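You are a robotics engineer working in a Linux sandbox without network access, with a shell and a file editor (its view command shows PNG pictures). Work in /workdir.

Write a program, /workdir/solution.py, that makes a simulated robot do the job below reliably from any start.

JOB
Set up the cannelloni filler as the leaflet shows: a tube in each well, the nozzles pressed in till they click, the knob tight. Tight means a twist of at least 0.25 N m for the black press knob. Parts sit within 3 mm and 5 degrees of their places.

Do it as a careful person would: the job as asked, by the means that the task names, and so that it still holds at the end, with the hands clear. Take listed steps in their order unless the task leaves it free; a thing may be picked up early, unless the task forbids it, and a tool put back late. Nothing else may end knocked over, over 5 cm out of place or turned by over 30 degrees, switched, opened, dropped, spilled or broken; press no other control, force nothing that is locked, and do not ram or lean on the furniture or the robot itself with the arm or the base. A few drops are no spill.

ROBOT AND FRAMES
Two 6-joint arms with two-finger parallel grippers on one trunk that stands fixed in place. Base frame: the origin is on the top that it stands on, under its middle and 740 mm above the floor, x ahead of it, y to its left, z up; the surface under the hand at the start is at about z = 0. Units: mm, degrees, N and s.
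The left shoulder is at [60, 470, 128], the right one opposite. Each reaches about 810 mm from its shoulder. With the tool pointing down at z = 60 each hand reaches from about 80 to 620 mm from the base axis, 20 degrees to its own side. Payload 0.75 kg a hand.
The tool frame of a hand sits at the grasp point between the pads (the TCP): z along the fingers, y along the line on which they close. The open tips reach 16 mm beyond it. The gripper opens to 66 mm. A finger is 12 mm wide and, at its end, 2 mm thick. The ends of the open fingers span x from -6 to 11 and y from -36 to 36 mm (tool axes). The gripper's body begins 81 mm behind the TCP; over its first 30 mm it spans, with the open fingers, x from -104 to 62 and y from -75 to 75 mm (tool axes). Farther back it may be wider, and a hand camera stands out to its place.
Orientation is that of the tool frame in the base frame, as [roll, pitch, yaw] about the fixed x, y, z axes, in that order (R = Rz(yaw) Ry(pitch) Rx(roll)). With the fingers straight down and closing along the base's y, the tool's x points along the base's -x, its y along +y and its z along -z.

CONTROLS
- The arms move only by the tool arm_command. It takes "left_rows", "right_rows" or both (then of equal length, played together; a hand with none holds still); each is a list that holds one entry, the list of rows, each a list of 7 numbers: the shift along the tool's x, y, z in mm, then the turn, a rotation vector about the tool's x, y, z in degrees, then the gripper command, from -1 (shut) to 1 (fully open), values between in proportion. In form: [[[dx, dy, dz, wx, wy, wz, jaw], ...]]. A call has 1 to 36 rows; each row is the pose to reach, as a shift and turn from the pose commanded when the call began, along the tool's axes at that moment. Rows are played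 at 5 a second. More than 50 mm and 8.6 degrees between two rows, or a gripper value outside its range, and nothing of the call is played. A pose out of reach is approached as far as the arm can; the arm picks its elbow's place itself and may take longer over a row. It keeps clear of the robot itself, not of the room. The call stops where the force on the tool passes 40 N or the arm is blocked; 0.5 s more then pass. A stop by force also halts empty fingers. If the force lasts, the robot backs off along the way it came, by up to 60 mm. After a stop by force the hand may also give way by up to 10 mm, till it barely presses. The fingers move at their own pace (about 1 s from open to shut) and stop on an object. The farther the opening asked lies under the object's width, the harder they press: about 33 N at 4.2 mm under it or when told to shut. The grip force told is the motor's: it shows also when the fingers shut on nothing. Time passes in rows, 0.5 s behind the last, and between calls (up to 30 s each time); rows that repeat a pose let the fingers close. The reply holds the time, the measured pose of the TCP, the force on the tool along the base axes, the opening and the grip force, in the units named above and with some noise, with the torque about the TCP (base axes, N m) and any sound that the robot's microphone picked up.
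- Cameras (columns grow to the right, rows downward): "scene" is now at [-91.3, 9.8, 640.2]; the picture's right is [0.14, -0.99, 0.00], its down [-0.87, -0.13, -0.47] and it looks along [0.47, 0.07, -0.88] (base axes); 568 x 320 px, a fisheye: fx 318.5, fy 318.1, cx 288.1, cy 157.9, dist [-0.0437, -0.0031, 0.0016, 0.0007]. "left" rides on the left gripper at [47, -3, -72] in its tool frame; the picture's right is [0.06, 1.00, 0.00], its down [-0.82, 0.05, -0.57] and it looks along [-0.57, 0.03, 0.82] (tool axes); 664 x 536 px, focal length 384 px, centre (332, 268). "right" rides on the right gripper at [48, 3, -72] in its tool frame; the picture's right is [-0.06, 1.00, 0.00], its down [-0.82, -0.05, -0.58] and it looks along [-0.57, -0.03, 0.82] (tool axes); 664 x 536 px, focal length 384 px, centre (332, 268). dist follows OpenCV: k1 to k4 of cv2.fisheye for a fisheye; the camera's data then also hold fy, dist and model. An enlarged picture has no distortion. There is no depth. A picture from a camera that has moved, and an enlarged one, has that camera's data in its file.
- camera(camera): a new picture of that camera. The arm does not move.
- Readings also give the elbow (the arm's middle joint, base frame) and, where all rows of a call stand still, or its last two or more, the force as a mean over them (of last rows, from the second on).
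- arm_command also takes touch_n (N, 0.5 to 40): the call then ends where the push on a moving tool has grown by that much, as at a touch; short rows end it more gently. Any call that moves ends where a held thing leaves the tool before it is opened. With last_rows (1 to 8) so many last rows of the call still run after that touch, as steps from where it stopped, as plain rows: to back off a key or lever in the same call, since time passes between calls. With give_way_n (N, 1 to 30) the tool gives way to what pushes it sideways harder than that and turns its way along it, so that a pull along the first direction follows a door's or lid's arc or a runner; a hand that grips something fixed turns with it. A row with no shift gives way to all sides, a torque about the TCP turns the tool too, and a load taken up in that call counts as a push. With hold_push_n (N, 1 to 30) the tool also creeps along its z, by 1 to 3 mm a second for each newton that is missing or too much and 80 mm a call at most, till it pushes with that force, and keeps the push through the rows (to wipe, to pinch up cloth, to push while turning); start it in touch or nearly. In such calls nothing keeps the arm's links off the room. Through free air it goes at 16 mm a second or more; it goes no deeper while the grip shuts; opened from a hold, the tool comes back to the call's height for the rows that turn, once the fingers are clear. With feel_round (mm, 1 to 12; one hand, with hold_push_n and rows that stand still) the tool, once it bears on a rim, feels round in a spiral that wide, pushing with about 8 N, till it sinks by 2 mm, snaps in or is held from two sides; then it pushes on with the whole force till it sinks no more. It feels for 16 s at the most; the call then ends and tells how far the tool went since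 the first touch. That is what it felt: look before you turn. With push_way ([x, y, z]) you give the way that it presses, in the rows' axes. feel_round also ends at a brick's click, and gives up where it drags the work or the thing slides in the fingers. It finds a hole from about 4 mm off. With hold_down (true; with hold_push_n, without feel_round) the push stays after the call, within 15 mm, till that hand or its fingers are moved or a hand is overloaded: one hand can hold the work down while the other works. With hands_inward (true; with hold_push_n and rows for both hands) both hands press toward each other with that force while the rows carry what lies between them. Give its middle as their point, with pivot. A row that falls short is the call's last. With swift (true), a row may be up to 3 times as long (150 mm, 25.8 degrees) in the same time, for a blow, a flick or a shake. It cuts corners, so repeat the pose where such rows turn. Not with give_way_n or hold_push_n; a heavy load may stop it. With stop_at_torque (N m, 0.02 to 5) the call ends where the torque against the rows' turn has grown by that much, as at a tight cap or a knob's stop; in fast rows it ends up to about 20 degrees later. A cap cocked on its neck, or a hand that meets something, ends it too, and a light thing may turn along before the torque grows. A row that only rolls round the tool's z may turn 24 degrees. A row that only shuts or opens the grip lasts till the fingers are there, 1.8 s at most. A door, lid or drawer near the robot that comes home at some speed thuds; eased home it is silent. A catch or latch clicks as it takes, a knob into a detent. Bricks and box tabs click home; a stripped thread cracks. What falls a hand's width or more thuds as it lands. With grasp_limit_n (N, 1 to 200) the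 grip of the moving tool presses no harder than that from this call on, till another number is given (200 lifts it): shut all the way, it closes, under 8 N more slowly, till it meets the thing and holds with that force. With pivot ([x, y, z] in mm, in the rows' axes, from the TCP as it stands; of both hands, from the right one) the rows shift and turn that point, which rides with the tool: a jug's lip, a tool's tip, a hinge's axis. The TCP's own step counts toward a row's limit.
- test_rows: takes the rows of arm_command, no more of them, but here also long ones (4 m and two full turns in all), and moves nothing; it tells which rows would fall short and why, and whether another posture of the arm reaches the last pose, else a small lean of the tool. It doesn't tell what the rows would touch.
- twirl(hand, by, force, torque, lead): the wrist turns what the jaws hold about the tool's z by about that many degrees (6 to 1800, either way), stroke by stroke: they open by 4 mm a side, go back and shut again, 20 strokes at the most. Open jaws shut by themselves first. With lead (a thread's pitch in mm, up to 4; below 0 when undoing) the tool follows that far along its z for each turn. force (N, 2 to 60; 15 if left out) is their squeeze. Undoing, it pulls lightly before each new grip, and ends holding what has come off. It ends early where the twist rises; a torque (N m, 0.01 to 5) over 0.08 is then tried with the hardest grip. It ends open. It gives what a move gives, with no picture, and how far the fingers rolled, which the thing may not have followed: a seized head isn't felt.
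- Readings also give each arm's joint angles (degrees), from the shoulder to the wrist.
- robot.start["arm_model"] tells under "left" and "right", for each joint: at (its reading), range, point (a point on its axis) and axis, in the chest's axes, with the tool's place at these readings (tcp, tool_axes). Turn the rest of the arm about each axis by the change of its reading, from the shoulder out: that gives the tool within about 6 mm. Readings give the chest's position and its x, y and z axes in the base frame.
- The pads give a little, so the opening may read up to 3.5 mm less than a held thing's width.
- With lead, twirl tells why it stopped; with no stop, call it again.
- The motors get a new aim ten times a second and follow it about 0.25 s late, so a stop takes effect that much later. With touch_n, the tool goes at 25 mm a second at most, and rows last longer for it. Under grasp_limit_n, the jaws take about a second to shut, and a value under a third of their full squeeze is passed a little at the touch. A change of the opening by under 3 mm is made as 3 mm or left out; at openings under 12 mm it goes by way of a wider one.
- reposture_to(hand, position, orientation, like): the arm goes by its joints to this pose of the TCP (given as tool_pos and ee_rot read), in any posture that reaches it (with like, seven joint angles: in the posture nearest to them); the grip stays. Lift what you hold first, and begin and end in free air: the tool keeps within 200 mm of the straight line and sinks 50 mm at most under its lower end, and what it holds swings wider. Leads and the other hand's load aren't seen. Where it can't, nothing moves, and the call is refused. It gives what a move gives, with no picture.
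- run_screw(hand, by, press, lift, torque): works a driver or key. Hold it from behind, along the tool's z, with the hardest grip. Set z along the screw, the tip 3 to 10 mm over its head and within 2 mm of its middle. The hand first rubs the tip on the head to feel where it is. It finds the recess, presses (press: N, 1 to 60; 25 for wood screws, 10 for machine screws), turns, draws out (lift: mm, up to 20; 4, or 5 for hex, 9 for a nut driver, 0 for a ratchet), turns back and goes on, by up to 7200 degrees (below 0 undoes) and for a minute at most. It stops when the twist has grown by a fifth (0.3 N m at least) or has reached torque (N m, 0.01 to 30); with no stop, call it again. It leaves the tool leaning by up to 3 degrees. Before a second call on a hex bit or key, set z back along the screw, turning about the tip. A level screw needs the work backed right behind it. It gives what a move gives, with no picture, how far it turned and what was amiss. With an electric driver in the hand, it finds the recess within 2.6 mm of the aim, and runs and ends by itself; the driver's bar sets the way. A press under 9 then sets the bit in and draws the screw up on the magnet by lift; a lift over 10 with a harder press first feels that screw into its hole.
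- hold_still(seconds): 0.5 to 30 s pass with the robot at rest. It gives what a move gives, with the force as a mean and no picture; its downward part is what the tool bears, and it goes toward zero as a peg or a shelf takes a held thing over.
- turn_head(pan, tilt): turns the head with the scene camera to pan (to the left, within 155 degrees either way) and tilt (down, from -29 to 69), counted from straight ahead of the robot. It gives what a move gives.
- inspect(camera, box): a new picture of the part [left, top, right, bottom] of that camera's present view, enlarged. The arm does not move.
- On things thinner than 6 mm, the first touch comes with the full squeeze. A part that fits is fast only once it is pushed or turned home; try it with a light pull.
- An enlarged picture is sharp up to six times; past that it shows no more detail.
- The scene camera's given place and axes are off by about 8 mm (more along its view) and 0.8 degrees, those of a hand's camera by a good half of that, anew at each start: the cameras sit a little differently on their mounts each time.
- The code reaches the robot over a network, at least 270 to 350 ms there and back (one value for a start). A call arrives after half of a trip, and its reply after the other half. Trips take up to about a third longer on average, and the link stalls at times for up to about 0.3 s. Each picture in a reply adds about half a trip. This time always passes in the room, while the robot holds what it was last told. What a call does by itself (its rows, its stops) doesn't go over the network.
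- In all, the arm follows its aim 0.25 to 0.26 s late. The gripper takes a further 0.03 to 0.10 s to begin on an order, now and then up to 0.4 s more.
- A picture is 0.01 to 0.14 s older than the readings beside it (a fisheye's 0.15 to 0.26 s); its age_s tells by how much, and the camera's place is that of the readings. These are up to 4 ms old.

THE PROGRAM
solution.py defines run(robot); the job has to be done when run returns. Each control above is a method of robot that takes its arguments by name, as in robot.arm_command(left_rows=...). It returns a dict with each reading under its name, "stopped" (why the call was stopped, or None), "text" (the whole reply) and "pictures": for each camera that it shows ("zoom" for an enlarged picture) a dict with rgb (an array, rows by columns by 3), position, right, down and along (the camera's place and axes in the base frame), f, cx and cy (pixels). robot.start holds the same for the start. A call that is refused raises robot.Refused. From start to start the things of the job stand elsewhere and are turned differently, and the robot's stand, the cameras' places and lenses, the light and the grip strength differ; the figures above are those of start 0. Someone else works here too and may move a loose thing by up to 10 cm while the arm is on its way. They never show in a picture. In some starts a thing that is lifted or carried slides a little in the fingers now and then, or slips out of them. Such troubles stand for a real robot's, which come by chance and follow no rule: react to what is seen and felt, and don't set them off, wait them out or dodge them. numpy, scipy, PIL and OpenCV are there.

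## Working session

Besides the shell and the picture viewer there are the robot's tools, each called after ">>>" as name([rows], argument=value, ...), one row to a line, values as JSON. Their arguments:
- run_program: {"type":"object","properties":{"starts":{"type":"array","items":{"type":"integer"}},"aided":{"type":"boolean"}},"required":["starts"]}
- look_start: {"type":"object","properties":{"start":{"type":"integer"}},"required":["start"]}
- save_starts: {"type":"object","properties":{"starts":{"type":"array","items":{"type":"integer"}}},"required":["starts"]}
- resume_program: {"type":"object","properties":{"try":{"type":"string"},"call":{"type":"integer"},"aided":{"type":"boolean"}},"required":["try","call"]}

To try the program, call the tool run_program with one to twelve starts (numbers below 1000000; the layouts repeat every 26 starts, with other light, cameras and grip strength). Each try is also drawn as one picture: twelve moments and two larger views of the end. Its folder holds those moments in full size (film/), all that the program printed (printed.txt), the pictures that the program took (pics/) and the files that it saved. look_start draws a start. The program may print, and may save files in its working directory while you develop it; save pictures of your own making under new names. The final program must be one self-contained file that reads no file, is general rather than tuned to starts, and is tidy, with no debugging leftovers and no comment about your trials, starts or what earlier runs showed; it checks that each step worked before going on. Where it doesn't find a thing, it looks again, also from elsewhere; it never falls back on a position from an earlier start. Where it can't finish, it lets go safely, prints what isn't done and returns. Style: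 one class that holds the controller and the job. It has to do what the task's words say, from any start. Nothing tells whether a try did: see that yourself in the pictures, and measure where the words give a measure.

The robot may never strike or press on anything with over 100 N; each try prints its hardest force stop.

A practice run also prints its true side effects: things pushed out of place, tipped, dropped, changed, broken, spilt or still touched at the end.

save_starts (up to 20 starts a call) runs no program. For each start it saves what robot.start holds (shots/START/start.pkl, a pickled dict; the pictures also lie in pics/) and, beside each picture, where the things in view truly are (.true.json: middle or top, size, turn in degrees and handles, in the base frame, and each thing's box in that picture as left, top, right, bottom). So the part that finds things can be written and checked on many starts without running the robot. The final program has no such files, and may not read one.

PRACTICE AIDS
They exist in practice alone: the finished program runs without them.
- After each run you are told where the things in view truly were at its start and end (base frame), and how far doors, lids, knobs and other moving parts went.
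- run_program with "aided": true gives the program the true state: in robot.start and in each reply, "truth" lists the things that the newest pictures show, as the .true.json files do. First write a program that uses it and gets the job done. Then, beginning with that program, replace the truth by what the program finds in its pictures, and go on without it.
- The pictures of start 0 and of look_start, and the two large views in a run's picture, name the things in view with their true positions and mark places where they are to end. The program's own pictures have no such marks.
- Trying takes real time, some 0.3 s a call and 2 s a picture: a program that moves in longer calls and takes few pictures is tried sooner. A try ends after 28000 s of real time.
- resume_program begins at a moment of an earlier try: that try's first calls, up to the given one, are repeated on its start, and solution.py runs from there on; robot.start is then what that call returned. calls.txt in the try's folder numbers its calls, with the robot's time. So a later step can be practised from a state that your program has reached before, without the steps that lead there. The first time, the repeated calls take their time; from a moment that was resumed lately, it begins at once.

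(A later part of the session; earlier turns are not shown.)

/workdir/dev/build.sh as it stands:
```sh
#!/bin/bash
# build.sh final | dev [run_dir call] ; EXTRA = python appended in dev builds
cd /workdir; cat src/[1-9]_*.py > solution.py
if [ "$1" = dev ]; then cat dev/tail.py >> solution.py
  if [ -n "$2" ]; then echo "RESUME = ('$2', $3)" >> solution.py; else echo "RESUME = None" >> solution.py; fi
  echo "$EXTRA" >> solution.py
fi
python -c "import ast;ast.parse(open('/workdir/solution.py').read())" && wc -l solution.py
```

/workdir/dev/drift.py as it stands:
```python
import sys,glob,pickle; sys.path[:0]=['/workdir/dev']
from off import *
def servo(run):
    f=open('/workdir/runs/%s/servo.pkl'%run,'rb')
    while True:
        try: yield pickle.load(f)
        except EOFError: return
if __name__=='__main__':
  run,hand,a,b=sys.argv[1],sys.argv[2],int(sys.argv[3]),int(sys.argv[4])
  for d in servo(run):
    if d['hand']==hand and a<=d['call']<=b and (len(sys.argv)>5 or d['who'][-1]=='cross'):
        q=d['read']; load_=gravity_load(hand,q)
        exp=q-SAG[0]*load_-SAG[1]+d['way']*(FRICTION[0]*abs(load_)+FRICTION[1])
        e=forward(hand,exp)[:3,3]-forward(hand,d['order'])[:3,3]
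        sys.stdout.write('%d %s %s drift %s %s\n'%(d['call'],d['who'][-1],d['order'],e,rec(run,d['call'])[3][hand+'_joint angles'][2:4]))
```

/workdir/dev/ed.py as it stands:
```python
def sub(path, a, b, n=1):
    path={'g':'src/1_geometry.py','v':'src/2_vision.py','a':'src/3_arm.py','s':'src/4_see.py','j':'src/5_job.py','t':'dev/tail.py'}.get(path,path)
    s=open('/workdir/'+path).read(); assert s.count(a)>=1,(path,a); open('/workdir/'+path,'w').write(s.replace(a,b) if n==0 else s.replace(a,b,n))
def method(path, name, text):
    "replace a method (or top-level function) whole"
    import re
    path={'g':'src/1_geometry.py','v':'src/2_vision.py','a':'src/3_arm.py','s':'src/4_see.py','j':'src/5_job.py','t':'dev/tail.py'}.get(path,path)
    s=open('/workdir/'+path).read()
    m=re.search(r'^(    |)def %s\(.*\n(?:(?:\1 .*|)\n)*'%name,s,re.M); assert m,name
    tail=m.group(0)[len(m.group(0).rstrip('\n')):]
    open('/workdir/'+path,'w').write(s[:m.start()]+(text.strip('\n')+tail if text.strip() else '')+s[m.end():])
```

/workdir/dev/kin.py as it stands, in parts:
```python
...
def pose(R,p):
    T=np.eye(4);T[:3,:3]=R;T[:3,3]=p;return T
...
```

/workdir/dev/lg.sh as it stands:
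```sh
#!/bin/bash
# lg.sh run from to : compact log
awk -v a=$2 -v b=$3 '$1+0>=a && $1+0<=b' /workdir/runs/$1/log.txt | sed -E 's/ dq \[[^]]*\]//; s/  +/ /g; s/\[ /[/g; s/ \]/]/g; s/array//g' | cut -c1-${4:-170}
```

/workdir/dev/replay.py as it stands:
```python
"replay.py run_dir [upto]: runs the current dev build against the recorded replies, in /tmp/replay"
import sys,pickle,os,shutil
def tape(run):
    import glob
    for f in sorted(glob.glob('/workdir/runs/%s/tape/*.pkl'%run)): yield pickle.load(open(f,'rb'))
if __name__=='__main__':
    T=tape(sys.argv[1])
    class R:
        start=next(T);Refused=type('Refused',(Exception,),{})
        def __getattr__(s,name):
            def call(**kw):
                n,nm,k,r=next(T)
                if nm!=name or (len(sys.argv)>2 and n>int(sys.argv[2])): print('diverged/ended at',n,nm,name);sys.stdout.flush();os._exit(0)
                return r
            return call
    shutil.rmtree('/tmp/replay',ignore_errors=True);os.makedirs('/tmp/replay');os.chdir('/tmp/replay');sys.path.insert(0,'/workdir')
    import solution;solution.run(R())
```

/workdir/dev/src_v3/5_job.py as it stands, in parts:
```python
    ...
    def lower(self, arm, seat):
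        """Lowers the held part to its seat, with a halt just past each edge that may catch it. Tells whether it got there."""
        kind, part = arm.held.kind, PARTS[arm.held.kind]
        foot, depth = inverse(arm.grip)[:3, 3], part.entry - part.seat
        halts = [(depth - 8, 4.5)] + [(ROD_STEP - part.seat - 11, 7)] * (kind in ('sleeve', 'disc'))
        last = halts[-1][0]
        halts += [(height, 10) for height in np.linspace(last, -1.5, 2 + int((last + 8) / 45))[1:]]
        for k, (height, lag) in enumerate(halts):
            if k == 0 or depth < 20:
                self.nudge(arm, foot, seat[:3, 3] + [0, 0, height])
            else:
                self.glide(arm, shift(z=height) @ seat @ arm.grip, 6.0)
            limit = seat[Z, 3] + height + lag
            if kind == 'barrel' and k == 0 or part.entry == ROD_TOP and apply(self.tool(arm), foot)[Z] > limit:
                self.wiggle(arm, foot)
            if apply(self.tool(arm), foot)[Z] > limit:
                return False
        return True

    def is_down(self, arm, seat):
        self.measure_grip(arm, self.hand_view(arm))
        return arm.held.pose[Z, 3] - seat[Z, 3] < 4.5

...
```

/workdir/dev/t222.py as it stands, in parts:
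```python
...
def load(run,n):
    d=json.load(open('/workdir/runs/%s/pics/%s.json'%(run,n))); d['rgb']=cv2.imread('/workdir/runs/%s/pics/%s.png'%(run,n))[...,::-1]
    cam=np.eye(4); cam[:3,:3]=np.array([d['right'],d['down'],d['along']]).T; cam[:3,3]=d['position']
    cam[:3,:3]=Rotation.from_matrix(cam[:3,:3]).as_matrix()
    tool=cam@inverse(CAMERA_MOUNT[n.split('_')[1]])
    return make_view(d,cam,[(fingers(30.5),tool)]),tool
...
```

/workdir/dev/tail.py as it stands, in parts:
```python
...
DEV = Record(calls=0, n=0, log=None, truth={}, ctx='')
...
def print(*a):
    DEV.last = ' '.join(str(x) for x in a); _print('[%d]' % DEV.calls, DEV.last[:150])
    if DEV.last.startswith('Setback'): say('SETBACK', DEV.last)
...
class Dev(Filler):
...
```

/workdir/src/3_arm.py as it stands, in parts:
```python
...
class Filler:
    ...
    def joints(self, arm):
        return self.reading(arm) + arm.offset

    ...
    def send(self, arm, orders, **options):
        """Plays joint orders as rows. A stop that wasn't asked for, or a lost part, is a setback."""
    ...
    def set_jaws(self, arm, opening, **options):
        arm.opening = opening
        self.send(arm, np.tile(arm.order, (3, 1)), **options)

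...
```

```bash
cd /workdir && bash dev/lg.sh 069_start1058 385 394 180; for r in runs/069_*; do echo $r; awk '/ADVANCE piston/{f=1} /ADVANCE knob/{f=0} f' $r/log.txt | grep "lower/\|wiggle" | sed -E 's/ dq \[[^]]*\]//; s/  +/ /g' | cut -c1-120; done; python - <<'E'
import sys; sys.path.insert(0,'dev')
from replay import tape
t=tape('076_start1032'); s=next(t)
print([ (e[0],[x['centre'][2] for x in e[3].get('truth') or [] if 'piston' in x['name']]) for e in t if e[0] in (485,516,548,579,616,648,680,714,746,778)])
E
```

```text
385 fit measure_disc disc share 0.96 n 278 [0. -0.8 -0.7 0.2 -0.1 -0.5]
385 skew -0.1
385 fit check barrel share 0.95 n 134 [-0.5 -0.4 0.7 -0.9 -1.3 -0.]
385 ADVANCE piston cpu 65 wall 852
385 PLAN piston 0.2s ('right', ([411.4, -217.9, 0.3]), 'tilt 25', 'cost 9.2', 'slot', ([0., 0., 140.]))
387 travel/cross r 40 pad [399. -205. 73.] err [2.2 0.6 0.9] F [0.4 0.4 2.3] w 48.1 0.0
388 fit refit piston share 0.24 n 32 [0.5 1.4 -0.3 0.1 -0.2 0.1]
388 SETBACK Setback: the piston is not where it was.
388 RECOVER Setback: the piston is not where it was.
389 park/cross r 26 pad [372.5 -416.9 286.2] err [-0.2 0.4 -0.7] F [1. 0.7 -2.9] w 48.1 0.1
392 CAND on_table piston [446 -262 20] t0 sh0.97 n221 q1.11; [451 -265 20] t0 sh0.44 n101 q0.32;
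392 CAND on_table piston [446 -262 20] t0 sh0.95 n217 q1.08; [446 -262 20] t0 sh0.95 n215 q1.08;
392 FOUND piston [445.7 -262.1 20.3] tilt 0 survey 1s
392 SURVEY bas[316 12 20] lea[531 -6 2] blo[258 -190 18] kno[476 -353 7] pis[446 -262 20]
392 TRUTH
392 ADVANCE piston cpu 67 wall 865
392 PLAN piston 0.1s ('right', ([445.7, -262.1, 0.3]), 'tilt 25', 'cost 9.2', 'slot', ([0., 0., 140.]))
393 travel/cross r 22 pad [433.3 -248.1 73.] err [-0.1 -0.6 0.9] F [1.4 0.1 2.9] w 48.1 0.0
394 fit refit piston share 0.99 n 133 [-1.5 0.4 -1. 0.1 0.1 0.]
runs/069_start1003
428 lower/nudge r 10 pad [322.5 59.5 224. ] err [-0.7 -1.1 1. ] F [-0.8 -0.9 -0.2] w 29.2 26.1
429 lower/glide r 10 pad [322.6 59. 198.3] err [-0.4 -0.9 1.5] F [ 4.3 11.5 0.8] w 29.2 26.0
430 lower/glide r 7 pad [322.6 58.9 171.8] err [-0.4 -1. 1.2] F [ 5.5 13.1 1.5] w 29.2 25.6
runs/069_start1024
410 lower/nudge r 6 pad [325. -90.3 222.5] err [-1.1 -0.3 0.9] F [1.2 1.3 1.4] w 28.1 29.3
411 lower/glide r 7 pad [325.1 -90.8 196. ] err [-0.5 -0.2 0.6] F [6.5 6.8 1.9] w 27.7 29.0
412 lower/glide r 7 pad [326.5 -91.6 172.4] err [ 0.9 -1. 3.3] F [-0.3 -2. 6.2] w 27.4 29.1
runs/069_start1029
375 lower/nudge r 10 pad [323.5 60.7 221.4] err [ 0.1 0.1 -0.2] F [ 0.4 -1.9 -0.7] w 28.8 32.8
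376 lower/glide r 10 pad [322.1 59.7 195.4] err [-1. -0. 0.] F [ 5.7 13. 2.4] w 28.8 33.3
377 lower/glide r 7 pad [321.8 59.4 170.5] err [-1.2 -0.3 1.4] F [ 5.6 11.9 1. ] w 28.8 33.1
runs/069_start1032
444 lower/nudge r 6 pad [317.3 10.7 220.9] err [ 0.1 -0.7 -1.4] F [0.9 0.8 2.4] w 29.3 33.7
445 lower/glide r 9 pad [316.3 10.4 192.6] err [-0.2 -0.2 -3.4] F [ 7.3 10.1 1.7] w 29.3 32.8
446 lower/glide r 7 pad [316.9 10.8 171.1] err [0.4 0.2 1.3] F [ 3.2 3.1 10.3] w 29.3 32.7
runs/069_start1058
407 lower/nudge r 5 pad [315.7 11.1 226.4] err [-0.9 -0.9 3.8] F [0.4 0.1 2.3] w 29.3 30.7
408 lower/glide r 8 pad [316.1 11.4 197.4] err [0. 0. 1.1] F [ 6.2 10.3 2. ] w 29.3 31.3
409 lower/glide r 7 pad [316.3 11.8 173.2] err [0.2 0.4 3.2] F [1.5 1. 1.3] w 29.3 31.1
runs/069_start1064
377 lower/nudge r 6 pad [276.5 58.3 219.5] err [ 0.8 -0.8 -1.3] F [-1.9 -5.6 -2.4] w 29.0 33.0
378 lower/glide r 9 pad [277.4 57.5 201.1] err [ 1.9 -1. 6.6] F [ 3.6 12.5 5.5] w 29.0 33.1
379 lower/glide r 7 pad [275.3 58.4 170.2] err [-0.2 -0.1 1.9] F [1. 1.4 1.8] w 27.5 33.1
runs/069_start1089
427 lower/nudge r 5 pad [326. 16. 223.8] err [-1.3 -0.4 1.9] F [-3.6 -5.1 -2.3] w 29.4 28.8
428 lower/glide r 7 pad [326.6 16. 197.6] err [-0.4 -0.1 1.9] F [ 7.4 10.7 1.4] w 29.4 28.8
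429 lower/glide r 7 pad [326. 16.2 174.2] err [-0.9 0. 4.8] F [1.6 1.2 1.8] w 29.4 29.2
runs/069_start1092
443 lower/nudge r 5 pad [320.4 10.2 219.3] err [-0.4 -0.3 -2.1] F [-4. -9.7 -4.9] w 29.5 27.1
444 lower/glide r 8 pad [320.9 9.7 196.5] err [ 0.4 -0.4 1.4] F [ 5.2 11. 2. ] w 29.5 27.0
445 lower/glide r 7 pad [320.5 10.4 171.5] err [0.1 0.4 2.6] F [1. 1. 3.] w 29.5 26.8
runs/069_start1093
370 lower/nudge r 6 pad [320.7 -89. 223.8] err [-2. 0.4 1.4] F [ 0.1 -0.4 0.8] w 29.5 23.5
371 lower/glide r 7 pad [321.3 -88.7 196. ] err [-0.8 1.2 -0.1] F [6.4 6.4 1.3] w 29.5 22.9
372 lower/glide r 7 pad [321.1 -89.6 171.7] err [-1. 0.3 1.8] F [2. 0.5 2.9] w 29.5 22.8
runs/069_start1108
410 lower/nudge r 6 pad [327. 6.4 222.7] err [-0.9 -0.8 1.2] F [-0.2 1.5 1.1] w 28.1 22.6
411 lower/glide r 8 pad [327.9 5.4 194.6] err [ 0.6 -1.2 -0.7] F [ 5.4 11.3 1.2] w 28.1 23.0
412 lower/glide r 7 pad [326.9 6. 171.1] err [-0.4 -0.6 2. ] F [-0.6 0.5 2.3] w 28.1 22.8
runs/069_start1109
430 lower/nudge r 6 pad [317.1 -38.4 222.7] err [1.2 0.3 1.8] F [-1.5 -1.2 -0.2] w 29.2 32.2
431 lower/glide r 8 pad [316.6 -39.2 200.3] err [1.4 0.2 5.6] F [5.8 6.1 3.1] w 29.2 33.3
432 lower/glide r 7 pad [315.9 -37.8 181.8] err [ 0.7 1.6 13.4] F [ 0. -2.7 14.9] w 28.8 33.1
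433 lower/wiggle r 23 pad [315.6 -38.6 169.5] err [0.4 0.8 1.1] F [-5.5 -6.7 -3.4] w 28.1 33.0
runs/069_start235
430 lower/nudge r 6 pad [323.1 -91.4 222.1] err [-0.1 -0.6 -0.6] F [-0.6 -0.6 0.9] w 29.4 33.4
431 lower/glide r 7 pad [323. -92.3 199. ] err [ 0.4 -0.9 2.6] F [5.4 6.5 2.2] w 29.1 32.6
432 lower/glide r 7 pad [321.8 -91. 172.7] err [-0.8 0.4 2.5] F [0.2 1.8 1.9] w 28.8 32.8
[(485, [160.0]), (516, [160.0]), (548, [160.0]), (579, [160.0]), (616, [160.0]), (648, [160.0]), (680, [160.0]), (714, [160.0]), (746, [160.0]), (778, [160.0])]
```

```bash
cd /workdir && python - <<'E'
import sys; sys.path.insert(0,'dev')
from ed import *
sub('j',"""        for k, (height, lag) in enumerate(halts):
            if k == 0 or depth < 20:
""","""        for k, (height, lag) in enumerate(halts):
            limit = seat[Z, 3] + height + lag
            if kind == 'piston':  # it slides the last bit by itself: pressed onto the disc, it may rock and turn that
                height = max(height, 2.5)
            if k == 0 or depth < 20:
""")
sub('j',"""            limit = seat[Z, 3] + height + lag
            if kind == 'barrel' and k == 0""","""            if kind == 'barrel' and k == 0""")
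sub('j',"arm.held.pose[Z, 3] - seat[Z, 3] < 4.5","arm.held.pose[Z, 3] - seat[Z, 3] < (9 if arm.held.kind == 'piston' else 4.5)")
E
grep -n -A26 "def lower" src/5_job.py; cat > dev/extra_release3.py <<'E'
def _work(self):
    arm = self.arms[1]; f = open('/workdir/runs/069_start1032/servo.pkl', 'rb'); E = {}
    while 446 not in E:
        e = pickle.load(f); E[e['call']] = e
    arm.order, arm.way, arm.opening, arm.goal = E[445]['order'], e['way'], 0.0, self.joints(arm)
    def y():
        self.robot.camera(camera='right'); _print([(t['yaw'], t['foot_top_z']) for t in DEV.truth if 'disc' in t['name'] or 'piston' in t['name']], self.reply['right_ft_force'], self.reply['right_tool_pos'])
    self.send(arm, arm.order + np.array([.15, .35, .55, .75, .9, .97, 1, 1, 1])[:, None] * (22.25 / 26.25) * (E[446]['order'] - arm.order))
    y()
    self.set_jaws(arm, 39); y()
Dev.work = _work
E
EXTRA="$(cat dev/extra_release3.py)" bash dev/build.sh dev 069_start1032 431
```

```text
336:    def lower(self, arm, seat):
337-        """Lowers the held part to its seat, with a halt just past each edge that may catch it. Tells whether it got there."""
338-        kind, part = arm.held.kind, PARTS[arm.held.kind]
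339-        foot, depth = inverse(arm.grip)[:3, 3], part.entry - part.seat
340-        halts = [(depth - 8, 4.5)] + [(ROD_STEP - part.seat - 11, 7)] * (kind in ('sleeve', 'disc'))
341-        last = halts[-1][0]
342-        halts += [(height, 10) for height in np.linspace(last, -1.5, 2 + int((last + 8) / 45))[1:]]
343-        for k, (height, lag) in enumerate(halts):
344-            limit = seat[Z, 3] + height + lag
345-            if kind == 'piston':  # it slides the last bit by itself: pressed onto the disc, it may rock and turn that
346-                height = max(height, 2.5)
347-            if k == 0 or depth < 20:
348-                self.nudge(arm, foot, seat[:3, 3] + [0, 0, height])
349-            else:
350-                self.glide(arm, shift(z=height) @ seat @ arm.grip, 6.0)
351-            if kind == 'barrel' and k == 0 or part.entry == ROD_TOP and apply(self.tool(arm), foot)[Z] > limit:
352-                self.wiggle(arm, foot)
353-            if apply(self.tool(arm), foot)[Z] > limit:
354-                return False
355-        return True
356-
357-    def is_down(self, arm, seat):
358-        self.measure_grip(arm, self.hand_view(arm))
359-        return arm.held.pose[Z, 3] - seat[Z, 3] < (9 if arm.held.kind == 'piston' else 4.5)
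360-
361-    def press(self, arm, seat, true_seat):
362-        """Pushes the held nozzle home till it clicks, leaves it over its tube (the disc turns with it) and tells whether it holds."""
2043 solution.py
```

>>> resume_program(try="069_start1032", call=445, aided=true)

```text
start 1032: the program ran to its end; ended at 981 s after 4 calls; force stops 0; side effects: none; picture: runs/079_start1032/film.png
truly, at the start (base frame, mm): cannelloni tube middle [144.0, 75.0, 45.0], turned 66.0 degrees; cannelloni tube middle [308.0, 171.0, 45.0], turned -110.0 degrees; cannelloni tube middle [204.0, 36.0, 45.0], turned 177.0 degrees; cannelloni tube middle [276.0, 342.0, 45.0], turned -132.0 degrees; cannelloni tube middle [194.0, 331.0, 45.0], turned 106.0 degrees; cannelloni tube middle [334.0, 417.0, 45.0], turned 19.0 degrees; black spacer sleeve middle [498.0, 54.0, 48.0], turned -23.0 degrees; white nozzle disc middle [439.0, 255.0, 15.0], turned -90.0 degrees; clear barrel middle [250.0, -479.0, 28.0], turned 35.0 degrees; blue piston middle [418.0, -220.0, 20.0], turned 180.0 degrees; red nozzle middle [490.0, -108.0, 10.0], turned 27.0 degrees; red nozzle middle [185.0, 173.0, 10.0], turned 135.0 degrees; red nozzle middle [590.0, -331.0, 10.0], turned -48.0 degrees; red nozzle middle [444.0, 126.0, 10.0], turned 88.0 degrees; red nozzle middle [155.0, -229.0, 10.0], turned -92.0 degrees; red nozzle middle [414.0, -365.0, 10.0], turned 13.0 degrees
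truly, at the end (base frame, mm): cannelloni tube middle [283.0, -15.0, 59.0], turned -21.0 degrees; cannelloni tube middle [281.0, 34.0, 59.0], turned -100.0 degrees; white nozzle disc middle [325.0, 10.0, 125.0], turned -91.0 degrees; clear barrel middle [324.0, 10.0, 145.0], turned -78.0 degrees; blue piston middle [325.0, 10.0, 160.0], turned -45.0 degrees; black press knob middle [480.0, -357.0, 10.0], turned -87.0 degrees; filler foot middle [325.0, 10.0, 99.0], turned -90.0 degrees; nozzle block middle [265.0, -190.0, 17.0], turned -90.0 degrees; leaflet middle [634.0, -12.0, 133.0], turned -91.0 degrees
[(-91.0, [110.0, 140.0]), (-45.0, [140.0, 180.0])] [4.8, 4.6, 7.3] [323.4, 7.5, 182.5]
[(-91.0, [110.0, 140.0]), (-45.0, [140.0, 180.0])] [-1.7, -3.7, -1.7] [321.8, 6.6, 181.7]
[435] placed 15 cpu 0 wall 12
```

```bash
cd /workdir && bash dev/lg.sh 069_start235 436 480 200
```

```text
436 fit check piston share 1.00 n 115 [-0.5 -0.3 -0.7 -0.1 0. 0.]
436 ADVANCE knob cpu 64 wall 1018
436 PLAN knob 0.1s ('right', ([535.9, -477.1, 0.]), 'tilt 18', 'cost 5.9', 'slot', ([0., 0., 47.]))
437 travel/cross r 16 pad [537.2 -454.3 75.7] err [6.9 35.5 20.8] F [0.8 -0.2 2.8] w 56.0 0.1
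438 fit refit knob share 0.87 n 104 [2.4 2.3 0.1 0.3 -0.2 0.3]
438 fit refit knob share 0.64 n 92 [2.3 2.2 4.7 -0.3 -0. 0.1]
439 pick/cross r 3 pad [539. -450.3 73.1] err [6.5 37.5 18.2] F [-2.8 0.8 1.3] w 56.0 0.0
440 pick/glide r 4 pad [543.4 -445.9 57.] err [8.5 36.4 20.1] F [1.5 -1.1 1.9] w 56.0 0.0
441 pick/glide r 9 pad [538.8 -472.3 13.4] err [0.5 2.5 1.3] F [2.1 -0.2 2.2] w 56.0 0.0
442 settle/nudge r 3 pad [537.5 -473.6 12.2] err [-0.7 1.2 0.1] F [2. -0.2 2.5] w 56.0 0.1
443 settle/nudge r 3 pad [539.1 -476. 11.4] err [0.8 -1.2 -0.8] F [-6.9 1.4 -0.6] w 56.0 0.1
444 settle/nudge r 3 pad [537.8 -475.7 11.9] err [-0.4 -0.8 -0.3] F [5.3 -2.2 -2.8] w 56.0 0.1
445 pick/set_jaws r 3 pad [537.7 -475.2 11.8] err [-0.1 0.5 -0.1] F [8.8 -1.3 0.7] w 40.6 33.4
446 lift/glide r 6 pad [535.7 -475.7 34.5] err [-2.1 -0. -2.3] F [0.7 -0.2 -5.3] w 40.6 32.9
447 fit measure_grip knob share 0.77 n 83 [0.8 0.1 -0.8 -0.1 0.7 0.]
448 travel/cross r 16 pad [294.7 -73.1 233.6] err [-28.3 19.5 10.] F [6.2 7.9 2.9] w 40.6 33.0
449 fit measure_grip knob share 0.82 n 89 [0. 0.1 -0.1 0. 0.5 0.]
449 fit measure_anchor piston share 0.99 n 67 [-0.2 -0.6 -0.5 -0. -0. -0.]
450 put/glide r 6 pad [324.1 -93. 218.4] err [1.5 0.1 4.3] F [-0.1 1. 2.] w 40.6 32.8
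451 settle/nudge r 4 pad [322.1 -92.3 212.1] err [-0.6 0.8 -1.9] F [-1.5 -3. -0.7] w 40.6 32.6
452 settle/nudge r 3 pad [321.3 -93.2 214.6] err [-1.3 -0.1 0.6] F [6.3 7.1 2.8] w 40.6 33.1
453 settle/nudge r 3 pad [323.7 -93.6 214.7] err [1.1 -0.4 0.1] F [-6.1 -5.9 -3.8] w 40.6 33.0
454 settle/nudge r 3 pad [323.6 -93.4 213.6] err [0.9 -0.3 -0.7] F [0.8 2.3 2.2] w 40.6 33.4
455 lower/nudge r 6 pad [322.2 -92.3 201.8] err [-0.6 0.6 0.8] F [-1.4 -1.1 1.7] w 40.6 33.7
456 lower/nudge r 4 pad [322.3 -92.2 196.8] err [-0.6 0.6 1.3] F [-0.5 0.2 1.7] w 40.9 32.8
457 fit measure_grip knob share 0.87 n 87 [-0.2 -0.2 0.4 -0.4 0.7 0.5]
458 let_go/set_jaws r 3 pad [321.4 -93.3 195.5] err [-1.6 -0.5 -0.] F [-3.7 -3.2 -1.7] w 48.7 0.1
459 let_go/glide r 7 pad [326.3 -104.6 238.9] err [-1.8 -0.5 0.1] F [-5.3 -4.7 -2.6] w 48.7 0.0
460 fit check knob share 0.90 n 89 [1.1 0.4 -0.4 -0.9 -1.5 -0.6]
460 ADVANCE tightening cpu 65 wall 1054
462 travel/cross r 46 pad [271.9 -86.9 224.7] err [-27.1 18.5 10.7] F [4.3 8.6 3.7] w 55.7 0.0
463 fit measure_knob knob share 0.78 n 63 [-0.8 1.5 -1.5 -0.3 0. 0.2]
463 fit measure_knob knob share 0.80 n 65 [-0.8 1.5 -1.5 -0.3 0. -14.7]
463 fit measure_knob knob share 0.78 n 62 [-0.7 1.5 -1.2 -0.2 0. 15.]
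464 tighten/glide r 7 pad [295. -71.5 210.6] err [-28.4 19.2 13.] F [-4.6 -7.1 -0.5] w 55.7 0.4
465 settle/nudge r 12 pad [296. -71.8 210.9] err [-27.3 18.9 13.4] F [-10.8 2.1 18.3] w 54.3 0.0
466 settle/nudge r 11 pad [297.7 -73.3 211.5] err [-25.6 17.5 14.] F [-16.3 6.8 32.5] w 53.2 0.2
467 TEXT arm_command stopped in row 4 (right hand): the arm was blocked (hand on something outside); the commanded pose is now the measured one stopped in row 4 (right hand): the arm was blocked (hand
467 settle/nudge r 11 pad [297.1 -71.7 211.7] err [0. 0. 0.] F [2. 3. 3.7] w 55.2 0.0
467 SETBACK Setback: the right arm was stopped: stopped in row 4 (right hand): the arm was blocked (hand on something outside); the commanded pose is now the measured one.
467 RECOVER Setback: the right arm was stopped: stopped in row 4 (right hand): the arm was blocked (hand on something outside); the commanded pose is now the measured one.
468 back_off/set_jaws r 3 pad [295.5 -70.8 211.9] err [-1.6 0.9 0.2] F [-0.4 -0.1 0.1] w 64.4 0.0
469 back_off/glide r 7 pad [294.8 -73.2 253.8] err [-0.5 -0.9 -3.1] F [-4.4 -7.8 -5.1] w 64.4 0.0
470 park/cross l 3 pad [382.3 417.1 289.5] err [0.5 -0.9 -1.] F [5.5 -0.5 3.5] w 33.3 0.1
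471 restate left [9.2, -5.0, 0.0, 82.1, -0.1, 102.9, 9.1]
472 park/cross r 34 pad [374.7 -421.4 290.8] err [0.9 -1.2 1.] F [7.1 2.1 2.2] w 64.4 0.1
473 restate right [8.9, -5.0, 0.0, 81.9, 0.0, 103.0, 9.2]
476 SURVEY bas[323 -92 20] lea[540 -111 2] blo[261 -291 18]
476 TRUTH
476 ADVANCE tightening cpu 66 wall 1109
477 travel/cross r 34 pad [298.3 -106.5 213.1] err [0.9 -0.7 0.6] F [5.3 8.2 4.1] w 56.3 0.0
478 fit measure_knob knob share 0.77 n 71 [0.5 -0. 0.5 -0.1 0.1 3.5]
478 fit measure_knob knob share 0.77 n 71 [0.5 -0. 0.5 -0.1 0.1 -11.5]
478 fit measure_knob knob share 0.76 n 70 [0.6 -0. 0.5 -0.1 0. 18.4]
479 tighten/glide r 7 pad [321.9 -91.2 198.9] err [-1.6 -1. 0.9] F [-6. -7.8 -4.4] w 56.3 0.0
480 settle/nudge r 3 pad [323.6 -89.6 197.7] err [0.2 0.6 -1.2] F [-4.6 -7.2 -3.7] w 56.3 0.1
```

```bash
cd /workdir && bash dev/lg.sh 069_start235 405 437 220; grep -n "^43[5-9]\|^448\|^462" runs/069_start235/log.txt | grep dq | cut -c1-200; python - <<'E'
import sys; sys.path.insert(0,'dev')
from replay import tape
t=tape('069_start235'); s=next(t)
for e in t:
    if e[0] in (435,437,439,448,461,462):
        print(e[0],e[3]['text'][:1500]); print()
E
```

```text
405 fit measure_disc disc share 0.93 n 87 [-0.6 -0.5 -0.6 -0. -0.1 0.5]
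405 skew 0.6
406 let_go/set_jaws r 3 pad [336.9 -156.8 158.4] err [1.1 1.5 2.] F [-4.4 -5.8 -2.4] w 13.4 0.1
407 let_go/glide r 7 pad [328.2 -159.6 201.4] err [-0.8 0.1 0.5] F [-0.4 0. -4.4] w 13.4 0.0
408 travel/cross r 6 pad [260.1 -83.2 250.8] err [-27.7 15.8 10.4] F [3.2 7.3 3.7] w 66.1 0.1
409 fit measure_disc disc share 0.95 n 259 [0.1 -1.8 -1.1 0.1 -0. 0.3]
409 skew 0.9
409 fit check barrel share 0.89 n 110 [-0.5 0.2 0.7 1.4 -1. 0.]
409 ADVANCE piston cpu 63 wall 965
409 PLAN piston 0.2s ('right', ([411.4, -285.2, 2.]), 'tilt 25', 'cost 7.2', 'slot', ([0., 0., 140.]))
411 travel/cross r 46 pad [416.6 -271.7 91.3] err [-4.1 29.9 17.4] F [0.3 0.8 2.7] w 47.9 0.0
412 fit refit piston share 1.00 n 149 [-0.5 -1.2 0.2 -0.1 0.1 -0.2]
413 pick/cross r 3 pad [415.1 -273.2 88.3] err [-5.2 29.6 14.2] F [2.3 0. 1.7] w 47.9 0.1
414 pick/glide r 4 pad [411.3 -269.3 71.5] err [-5. 26.6 14.7] F [-1.1 0.1 1.7] w 47.9 0.1
415 pick/glide r 8 pad [410.7 -284.6 36.] err [-0.1 1.8 2.8] F [2.1 0.2 2.7] w 47.9 0.1
416 settle/nudge r 3 pad [409.4 -285.6 33.4] err [-1.5 0.8 0.1] F [1.5 -0.4 2.2] w 47.9 0.2
417 settle/nudge r 3 pad [410.6 -286.6 32.8] err [-0.2 -0.2 -0.6] F [-5.8 -1.8 0.6] w 47.9 0.0
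418 pick/set_jaws r 3 pad [410.6 -286.6 32.7] err [0. 0. -0.1] F [-4.5 -1.5 1.] w 29.4 33.0
419 lift/glide r 6 pad [409.8 -287. 54.1] err [-0.8 -0.5 -3.7] F [0.5 0.5 -6.5] w 29.4 32.8
420 fit measure_grip piston share 0.93 n 98 [-0.7 0.1 0.7 0. 0. 0.]
421 travel/cross r 15 pad [295. -69.6 255.5] err [-27.6 21.8 11.] F [6.2 7.2 2.6] w 29.4 32.9
422 fit measure_grip piston share 0.99 n 104 [-0.1 0. 0.2 0. -0. 0.]
422 fit measure_anchor base share 0.00 n 0 [0. 0. 0. 0. 0. 0.]
423 put/glide r 7 pad [321.3 -93. 237.3] err [-1.4 -1.6 1.6] F [0.1 0.4 2.8] w 29.4 32.2
424 settle/nudge r 3 pad [323.4 -92.3 235.1] err [0.7 -0.8 -0.6] F [-4.9 -6.1 -4.3] w 29.4 32.7
425 settle/nudge r 3 pad [323.7 -91.9 235.] err [1.1 -0.4 -0.5] F [-5.3 -5.7 -5.] w 29.4 32.8
426 settle/nudge r 3 pad [322.5 -91.4 232.3] err [-0.2 0. -2.4] F [2.6 1.6 1.5] w 29.4 32.8
427 settle/nudge r 3 pad [321.6 -90.2 236.6] err [-0.7 1.4 0.9] F [0.7 0.7 -4.5] w 29.4 33.0
428 settle/nudge r 3 pad [320.2 -91.8 237.7] err [-2.3 -0.1 1.1] F [7. 7.4 2.3] w 29.4 33.7
429 settle/nudge r 3 pad [323.4 -91.4 237.5] err [0.9 0.2 1.8] F [-5.2 -4.3 -3.] w 29.4 32.4
430 lower/nudge r 6 pad [323.1 -91.4 222.1] err [-0.1 -0.6 -0.6] F [-0.6 -0.6 0.9] w 29.4 33.4
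431 lower/glide r 7 pad [323. -92.3 199.] err [0.4 -0.9 2.6] F [5.4 6.5 2.2] w 29.1 32.6
432 lower/glide r 7 pad [321.8 -91. 172.7] err [-0.8 0.4 2.5] F [0.2 1.8 1.9] w 28.8 32.8
433 fit measure_grip piston share 0.60 n 50 [0.2 -0. 0.2 -0. -0.4 -0.]
433 fit measure_grip piston share 0.95 n 81 [0.1 -0. 0. 0. -2.2 0.]
434 let_go/set_jaws r 3 pad [323.4 -92.2 171.3] err [0.7 -0.8 1.1] F [-1.1 -0.6 0.3] w 38.9 0.1
435 let_go/glide r 7 pad [327.8 -111.7 211.1] err [0.4 -1.8 0.2] F [-0.1 0.1 -3.8] w 38.9 0.1
436 fit check piston share 1.00 n 115 [-0.5 -0.3 -0.7 -0.1 0. 0.]
436 ADVANCE knob cpu 64 wall 1018
436 PLAN knob 0.1s ('right', ([535.9, -477.1, 0.]), 'tilt 18', 'cost 5.9', 'slot', ([0., 0., 47.]))
437 travel/cross r 16 pad [537.2 -454.3 75.7] err [6.9 35.5 20.8] F [0.8 -0.2 2.8] w 56.0 0.1
529:435 let_go/glide r 7 pad [ 327.8 -111.7  211.1] err [ 0.4 -1.8  0.2] dq [-0.23 -0.08  0.05  0.02  0.28  0.07] F [-0.1  0.1 -3.8] w 38.9 0.1
533:437 travel/cross r 16 pad [ 537.2 -454.3   75.7] err [ 6.9 35.5 20.8] dq [ 4.22 -1.65 -1.36  0.38  0.76 -0.29] F [ 0.8 -0.2  2.8] w 56.0 0.1
536:439 pick/cross r 3 pad [ 539.  -450.3   73.1] err [ 6.5 37.5 18.2] dq [ 4.28 -1.43 -1.08  0.84  0.44  0.11] F [-2.8  0.8  1.3] w 56.0 0.0
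545:448 travel/cross r 16 pad [294.7 -73.1 233.6] err [-28.3  19.5  10. ] dq [ 5.06 -0.75 -0.94 -1.74 -0.02  0.87] F [6.2 7.9 2.9] w 40.6 33.0
560:462 travel/cross r 46 pad [271.9 -86.9 224.7] err [-27.1  18.5  10.7] dq [ 5.38 -0.44 -1.37 -2.27  0.5   0.87] F [4.3 8.6 3.7] w 55.7 0.0
435 time: 938.2
left_tool_pos: [382.6, 422.7, 299.8]
left_ee_rot: [179.8, 0.0, 179.9]
left_ft_force: [-0.1, 0.7, -3.4]
left_wrist_torque: [-0.05, -0.14, 0.0]
left_grip_width: 33.3
left_finger_force: 0.0
left_joint angles: [8.5, -4.8, 0.0, 81.8, -0.2, 103.1, 8.3]
left_elbow: [94.0, 465.2, 432.1]
right_tool_pos: [332.1, -114.9, 217.6]
right_ee_rot: [-179.0, -24.3, 99.7]
right_ft_force: [-0.1, 0.1, -3.8]
right_wrist_torque: [0.18, -0.1, -0.08]
right_grip_width: 38.9
right_finger_force: 0.1
right_joint angles: [43.5, 7.7, 0.0, 85.7, 21.4, 74.4, 120.0]
right_elbow: [132.2, -402.1, 417.0]
right joints allow a turn about the tool's z of: [50.0, -290.0]
chest position: [0.0, -0.0, 128.0]
chest axes: [[1.0, 0.0, 0.0], [0.0, 1.0, 0.0], [0.0, 0.0, 1.0]]
head pan, tilt: [0.0, 61.9]

437 time: 943.0
left_tool_pos: [382.6, 422.7, 299.8]
left_ee_rot: [179.8, 0.0, 179.9]
left_ft_force: [-0.2, 0.4, -3.3]
left_wrist_torque: [-0.09, -0.15, -0.02]
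left_grip_width: 33.3
left_finger_force: 0.1
left_joint angles: [8.5, -4.8, 0.0, 81.8, -0.2, 103.1, 8.3]
left_elbow: [94.0, 465.2, 432.1]
right_tool_pos: [537.2, -458.5, 82.7]
right_ee_rot: [178.0, -18.0, 67.6]
right_ft_force: [0.8, -0.2, 2.8]
right_wrist_torque: [-0.01, 0.2, 0.08]
right_grip_width: 56.0
right_finger_force: 0.1
right_joint angles: [-5.5, 22.6, 0.0, 88.9, 18.8, 62.4, 99.3]
right_elbow: [229.1, -485.8, 382.2]
right joints allow a turn about the tool's z of: [70.0, -270.0]
chest position: [0.0, -0.0, 128.0]
chest axes: [[1.0, 0.0, 0.0], [0.0, 1.0, 0.0], [0.0, 0.0, 1.0]]
head pan, tilt: [0.0, 61.9]

439 time: 945.4
left_tool_pos: [382.6, 422.7, 299.8]
left_ee_rot: [179.8, 0.0, 179.9]
left_ft_force: [0.2, -0.2, -2.6]
left_wrist_torque: [-0.07, -0.18, -0.04]
left_grip_width: 33.3
left_finger_force: 0.1
left_joint angles: [8.5, -4.8, 0.0, 81.8, -0.2, 103.1, 8.3]
left_elbow: [94.0, 465.2, 432.1]
right_tool_pos: [538.9, -454.6, 80.0]
right_ee_rot: [178.4, -18.7, 66.9]
right_ft_force: [-2.8, 0.8, 1.3]
right_wrist_torque: [-0.06, 0.05, 0.03]
right_grip_width: 56.0
right_finger_force: 0.0
right_joint angles: [-5.2, 23.0, 0.0, 88.9, 19.7, 62.0, 99.7]
right_elbow: [230.8, -486.1, 381.0]
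right joints allow a turn about the tool's z of: [70.0, -270.0]
chest position: [0.0, -0.0, 128.0]
chest axes: [[1.0, 0.0, 0.0], [0.0, 1.0, 0.0], [0.0, 0.0, 1.0]]
head pan, tilt: [0.0, 61.9]

448 time: 963.1
left_tool_pos: [382.6, 422.7, 299.9]
left_ee_rot: [179.8, 0.0, 179.9]
left_ft_force: [1.0, -0.3, -2.6]
left_wrist_torque: [-0.09, -0.17, -0.04]
left_grip_width: 33.3
left_finger_force: 0.0
left_joint angles: [8.5, -4.8, 0.0, 81.8, -0.2, 103.1, 8.3]
left_elbow: [94.0, 465.2, 432.1]
right_tool_pos: [298.4, -73.8, 241.7]
right_ee_rot: [178.2, -16.6, 104.8]
right_ft_force: [6.2, 7.9, 2.9]
right_wrist_torque: [-0.21, 0.04, 0.02]
right_grip_width: 40.6
right_finger_force: 33.0
right_joint angles: [54.0, 12.0, 0.0, 73.5, 11.8, 82.6, 129.1]
right_elbow: [130.9, -373.0, 409.0]
right joints allow a turn about the tool's z of: [40.0, -300.0]
chest position: [0.0, -0.0, 128.0]
chest axes: [[1.0, 0.0, 0.0], [0.0, 1.0, 0.0], [0.0, 0.0, 1.0]]
head pan, tilt: [0.0, 61.9]

461 time: 986.9
left_tool_pos: [382.6, 422.7, 299.9]
left_ee_rot: [179.8, 0.0, 179.9]
left_ft_force: [0.2, -0.7, -3.2]
left_wrist_torque: [-0.08, -0.16, 0.0]
left_grip_width: 33.3
left_finger_force: 0.1
left_joint angles: [8.5, -4.8, 0.0, 81.8, -0.2, 103.1, 8.3]
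left_elbow: [94.0, 465.2, 432.1]
right_tool_pos: [287.7, -85.0, 263.0]
right_ee_rot: [177.3, 6.0, -108.6]
right_ft_force: [-4.4, -6.8, -4.3]
right_wrist_torque: [0.19, -0.06, -0.01]
right_grip_width: 55.7
right_finger_force: 0.0
right_joint angles: [57.6, 14.9, 0.0, 63.7, 4.0, 96.2, -13.4]
right_elbow: [132.2, -355.9, 403.2]
right joints allow a turn about the tool's z of: [180.0, -160.0]
chest position: [0.0, -0.0, 128.0]
chest axes: [[1.0, 0.0, 0.0], [0.0, 1.0, 0.0], [0.0, 0.0, 1.0]]
head pan, tilt: [0.0, 61.9]

462 time: 992.4
left_tool_pos: [382.6, 422.7, 299.9]
left_ee_rot: [179.8, 0.0, 179.9]
left_ft_force: [-0.3, 0.0, -2.7]
left_wrist_torque: [-0.07, -0.19, -0.01]
left_grip_width: 33.3
left_finger_force: 0.1
left_joint angles: [8.5, -4.8, 0.0, 81.8, -0.2, 103.1, 8.3]
left_elbow: [94.0, 465.2, 432.1]
right_tool_pos: [271.3, -82.7, 234.6]
right_ee_rot: [178.2, -3.8, 30.2]
right_ft_force: [4.3, 8.6, 3.7]
right_wrist_torque: [-0.13, 0.11, -0.04]
right_grip_width: 55.7
right_finger_force: 0.0
right_joint angles: [63.0, 15.0, 0.0, 69.0, -3.6, 93.8, -147.5]
right_elbow: [120.9, -349.9, 402.0]
right joints allow a turn about the tool's z of: [320.0, -20.0]
chest position: [0.0, -0.0, 128.0]
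chest axes: [[1.0, 0.0, 0.0], [0.0, 1.0, 0.0], [0.0, 0.0, 1.0]]
head pan, tilt: [0.0, 61.9]
```

```bash
cd /workdir && grep "cross\|restate\|TEXT\|SETBACK" runs/069_start235/log.txt | sed -E 's/  +/ /g' | cut -c1-190 | tail -42 | head -28; cat dev/drift2.py | head -30
```

```text
255 travel/cross l 37 pad [366. -61.3 166.5] err [ 1.3 1.3 -2.8] dq [-0.26 -0.3 1.19 0.36 -0.71 -0.39] F [-3.1 4.4 -0.4] w 22.4 33.1
266 TEXT arm_command None heard: snap
272 park/cross l 15 pad [383.4 416.2 291.3] err [ 1.5 -1.8 0.8] dq [ 0.3 0.54 -0.76 -0.07 0.44 0.29] F [ 6. -1. 3.2] w 32.5 0.0
273 travel/cross r 16 pad [ 348.9 -434.2 63.6] err [ 7.7 21.4 11.2] dq [ 4.24 -1.18 -1.01 1.2 0.12 -0.79] F [ 0.9 -0.1 3.5] w 38.6 0.0
281 travel/cross r 25 pad [341.5 -90.3 184.9] err [-24.2 24.4 14.5] dq [ 4.55 -0.97 -1.89 -0.72 0.11 0.6 ] F [0.9 0.4 2.4] w 22.4 33.2
289 TEXT arm_command None heard: snap
294 travel/cross r 24 pad [ 98.7 -158.3 52.3] err [-15.7 5.7 3.4] dq [ 4.37 -0.1 -0.2 -2.25 0.23 1.2 ] F [-0.2 2.4 3.3] w 38.4 0.1
303 travel/cross r 46 pad [256.7 -98.2 180.3] err [-24.1 17.2 12.1] dq [ 4.89 -0.41 -0.98 -2.29 1.26 0.96] F [-0.2 0.6 2.6] w 22.4 32.7
326 TEXT arm_command None heard: snap
327 TEXT arm_command None heard: pop
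337 TEXT arm_command None heard: snap
342 park/cross r 33 pad [ 366.9 -396.1 301.7] err [-6.9 24.1 11.8] dq [ 4.66 -1.2 -1.04 -0.23 0.25 0.2 ] F [-4.3 -2.1 -4.8] w 32.5 0.1
343 travel/cross l 18 pad [143.6 -20.6 53.1] err [ 1.2 0. -1.5] dq [-0.13 -0.2 0.63 0.01 -0.66 0.29] F [ 0.5 -3.4 2.4] w 37.5 0.0
351 park/cross r 3 pad [ 367.3 -394.7 301.6] err [-6.4 25.5 11.7] dq [ 4.78 -1.22 -0.99 -0.06 -0.01 0.16] F [-0.5 -0.1 0.7] w 32.5 0.0
352 travel/cross l 20 pad [322.1 -41.7 173.9] err [1.4 0.3 2.6] dq [-0.19 -0.06 -0.46 -0.57 0.56 0.25] F [ 0.9 -1. 2.7] w 22.4 33.2
361 TEXT arm_command None heard: snap
366 park/cross l 20 pad [383.3 420.8 289. ] err [ 1.5 2.8 -1.5] dq [-0.54 0.2 0.07 0.01 -0.17 -0.74] F [ 0.3 -0.4 -3.6] w 33.3 0.1
367 travel/cross r 13 pad [ 144.3 -150.6 62.1] err [-15.5 8.3 7.8] dq [ 4.2 -1.02 -1.16 -2.42 0.28 1.45] F [0.8 0.5 2.6] w 38.6 0.0
376 travel/cross r 22 pad [250.9 -49. 181.1] err [-27.2 16.2 11. ] dq [ 4.38 -0.26 -0.84 -1.96 0.57 -0.12] F [-0.3 1.7 2.4] w 22.4 32.5
383 TEXT arm_command None heard: snap
388 travel/cross r 23 pad [ 368.8 -543.9 99.9] err [12.3 23.4 12.9] dq [ 4.27 -1.7 -0.78 0.78 0.07 -0.48] F [ 6. -1.5 0.5] w 26.3 0.1
397 travel/cross r 39 pad [ 313.3 -137.2 260.8] err [-23.1 21.8 12.1] dq [ 5.29 -0.22 -1.73 -1.92 0.72 0.39] F [4.5 7.7 3.5] w 2.5 32.8
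408 travel/cross r 6 pad [260.1 -83.2 250.8] err [-27.7 15.8 10.4] dq [ 5.24 -0.6 -0.63 -2.27 0.38 0.63] F [3.2 7.3 3.7] w 66.1 0.1
411 travel/cross r 46 pad [ 416.6 -271.7 91.3] err [-4.1 29.9 17.4] dq [ 4.41 -1.09 -2.24 -0.21 0.73 0.33] F [0.3 0.8 2.7] w 47.9 0.0
413 pick/cross r 3 pad [ 415.1 -273.2 88.3] err [-5.2 29.6 14.2] dq [ 4.41 -0.99 -1.72 -0.14 0.3 0.39] F [2.3 0. 1.7] w 47.9 0.1
421 travel/cross r 15 pad [295. -69.6 255.5] err [-27.6 21.8 11. ] dq [ 5.11 -0.08 -2.13 -1.69 0.45 0.88] F [6.2 7.2 2.6] w 29.4 32.9
437 travel/cross r 16 pad [ 537.2 -454.3 75.7] err [ 6.9 35.5 20.8] dq [ 4.22 -1.65 -1.36 0.38 0.76 -0.29] F [ 0.8 -0.2 2.8] w 56.0 0.1
439 pick/cross r 3 pad [ 539. -450.3 73.1] err [ 6.5 37.5 18.2] dq [ 4.28 -1.43 -1.08 0.84 0.44 0.11] F [-2.8 0.8 1.3] w 56.0 0.0
import sys,glob,pickle,re; sys.path[:0]=['/workdir/dev']
from drift import *
W=lambda s: sys.stdout.write(s+'\n')
for p in sorted(glob.glob('/workdir/runs/031_*')+glob.glob('/workdir/runs/026_*')):
    run=p.split('/')[-1]; S=list(servo(run)); log=open(p+'/log.txt').read()
    for m in re.finditer(r'^ *(\d+) SETBACK.*the (\w+) arm was stopped',log,re.M):
        n=int(m[1]); hand='left' if m[2]=='right' else 'right'; E=[[],[]]
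        for d in S:
            if d['hand']==hand and d['who'][-1] in('cross',) :
                q=d['read']; l=gravity_load(hand,q); exp=q-SAG[0]*l-SAG[1]+d['way']*(FRICTION[0]*abs(l)+FRICTION[1])
                E[d['call']>n].append(untwist(inverse(forward(hand,d['order']))@forward(hand,exp)))
        W('%s %d other %s before %s after %s'%(run,n,hand,np.mean(E[0][-6:],0),np.mean(E[1][:6],0)))
    k=[d for d in S if d['who'][-2:]==['snug','set_jaws']]
    if k:
        h=k[0]['hand']; ax=lambda d: apply(forward(h,d['read']),AXLE)
        free=np.mean([ax(d) for d in S if d['who'][-1]=='roll' and d['call']<k[0]['call']-1 and rec(run,d['call'])[3][h+'_grip_width']<45][-6:],0)
        last=[d for d in S if d['who'][-1]=='roll'][-1]
        W('   %s snug start %s end %s w %.1f steps %d'%(run,ax(k[0])-free,ax(last)-free,rec(run,last['call'])[3][h+'_grip_width'],last['call']-k[0]['call']))
```

```bash
cd /workdir && grep " r [0-9]* pad.*\|restate\|TEXT\|SETBACK" runs/069_start235/log.txt | grep "cross\|restate\|TEXT\|SETBACK" | sed -E 's/  +/ /g' | awk '$1<275' | cut -c1-190 | tail -24
```

```text
 2 restate left [9.2, -4.8, 0.0, 82.3, 0.0, 102.6, 8.9]
 4 restate right [9.2, -4.9, 0.0, 82.1, 0.1, 103.2, 8.9]
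 23 travel/cross r 9 pad [ 349.1 -159.9 217.7] err [ 1.6 -0.8 0.4] dq [-0.1 0.08 -0.24 -0.25 0.07 -0.1 ] F [-5.2 -4.2 -2.2] w 66.1 0.1
 26 travel/cross r 38 pad [290.9 -31. 218.4] err [-0.4 -0.2 1.1] dq [ 0.02 -0.36 0.39 0.09 -0.28 0.1 ] F [-0.3 1. 3.1] w 66.1 0.1
 28 travel/cross r 12 pad [ 282.4 -159. 134. ] err [-0.3 -0.8 1.2] dq [ 0. -0.21 -0.17 0.03 0.6 -0.02] F [ 1.3 -0.1 2.8] w 66.1 0.0
 30 travel/cross r 14 pad [248.5 -83.9 134.8] err [ 0.6 -0.9 1.6] dq [-0.07 -0.26 0.08 -0.06 0.08 -0.5 ] F [ 0.2 -7.2 -0.8] w 66.1 0.1
 33 travel/cross r 47 pad [ 399.8 -118.4 217.6] err [3. 1.4 0.6] dq [-0.02 0.8 -1.49 -0.13 0.5 0.06] F [10.3 7.8 4.4] w 66.1 0.0
 35 travel/cross r 11 pad [ 294.8 -154.9 138.6] err [ 1.1 -0.7 -1.1] dq [-0.37 0.2 -0.04 0.59 0.11 -1. ] F [0.4 0.9 2.5] w 66.1 0.1
 37 travel/cross r 17 pad [269.4 60. 125.7] err [ 0.4 2.2 10.7] dq [-0.02 -0.56 -0.83 0.31 0.32 -0.11] F [3.4 5.4 1.9] w 44.0 0.1
 46 travel/cross r 17 pad [ 322.1 -141. 126.7] err [ 0.2 -0.1 0.7] dq [-0.08 0.03 -0.14 0.08 0.23 -0.11] F [ 7.5 5.1 -0.5] w 25.5 5.8
 57 travel/cross r 15 pad [ 98.6 -56.5 115.9] err [-0.8 0.8 0.9] dq [ 0.07 -0.11 0.02 0.18 -0.15 0.2 ] F [1.2 2. 3. ] w 44.5 0.1
 66 travel/cross r 18 pad [ 367.5 -115.9 120.6] err [ 1.3 1.2 -1. ] dq [-0.02 0.19 -0.13 0.12 -0.32 0.19] F [0.1 0. 1.3] w 25.5 5.4
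 78 park/cross r 11 pad [ 375.5 -420. 290.2] err [1.8 0.2 0.3] dq [-0.02 0.36 -0.46 -0. 0.1 0.18] F [7. 1.9 2.6] w 37.5 0.0
167 travel/cross r 18 pad [465.4 -46. 118.9] err [-1. -1.2 0.1] dq [-0.05 -0.21 0.27 -0.07 0.14 -0.12] F [-6.9 -4.8 0.4] w 44.5 0.1
176 travel/cross r 10 pad [324.3 -93.5 299.6] err [ 1.3 -0.8 0.6] dq [-0.15 0.12 -0.32 -0.14 0.26 0.17] F [6.2 4.7 2.9] w 27.2 16.5
191 park/cross r 17 pad [ 370.8 -418.8 288.9] err [-3. 1.3 -1. ] dq [ 0.41 -0.34 0.57 -0.15 0.1 0.48] F [ 1. -0.4 -3.2] w 37.2 0.0
216 travel/cross r 27 pad [ 203.3 -400. 48. ] err [1.7 1.3 1.4] dq [ 0.18 -0.24 -0.27 0.22 0.13 0.29] F [1.3 1.5 2.8] w 37.2 0.0
231 travel/cross r 42 pad [ 299.5 -123.4 182.4] err [-23.1 18.6 13.7] dq [ 4.64 -1.54 -0.99 -1.39 -0.01 0.77] F [ 0.6 -0.8 2.2] w 22.4 32.9
239 TEXT arm_command None heard: snap
244 park/cross r 14 pad [ 367.5 -395.7 302.5] err [-6.3 24.5 12.6] dq [ 4.78 -1.08 -1.33 -0.35 0.33 0.29] F [ 0.2 -0.1 -3.9] w 32.5 0.0
253 park/cross r 3 pad [ 367.9 -395.8 304.3] err [-5.8 24.3 14.4] dq [ 4.56 -1.08 -1.67 -0.07 0.44 0.14] F [-1.2 0.1 2.4] w 32.5 0.0
266 TEXT arm_command None heard: snap
273 travel/cross r 16 pad [ 348.9 -434.2 63.6] err [ 7.7 21.4 11.2] dq [ 4.24 -1.18 -1.01 1.2 0.12 -0.79] F [ 0.9 -0.1 3.5] w 38.6 0.0
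```

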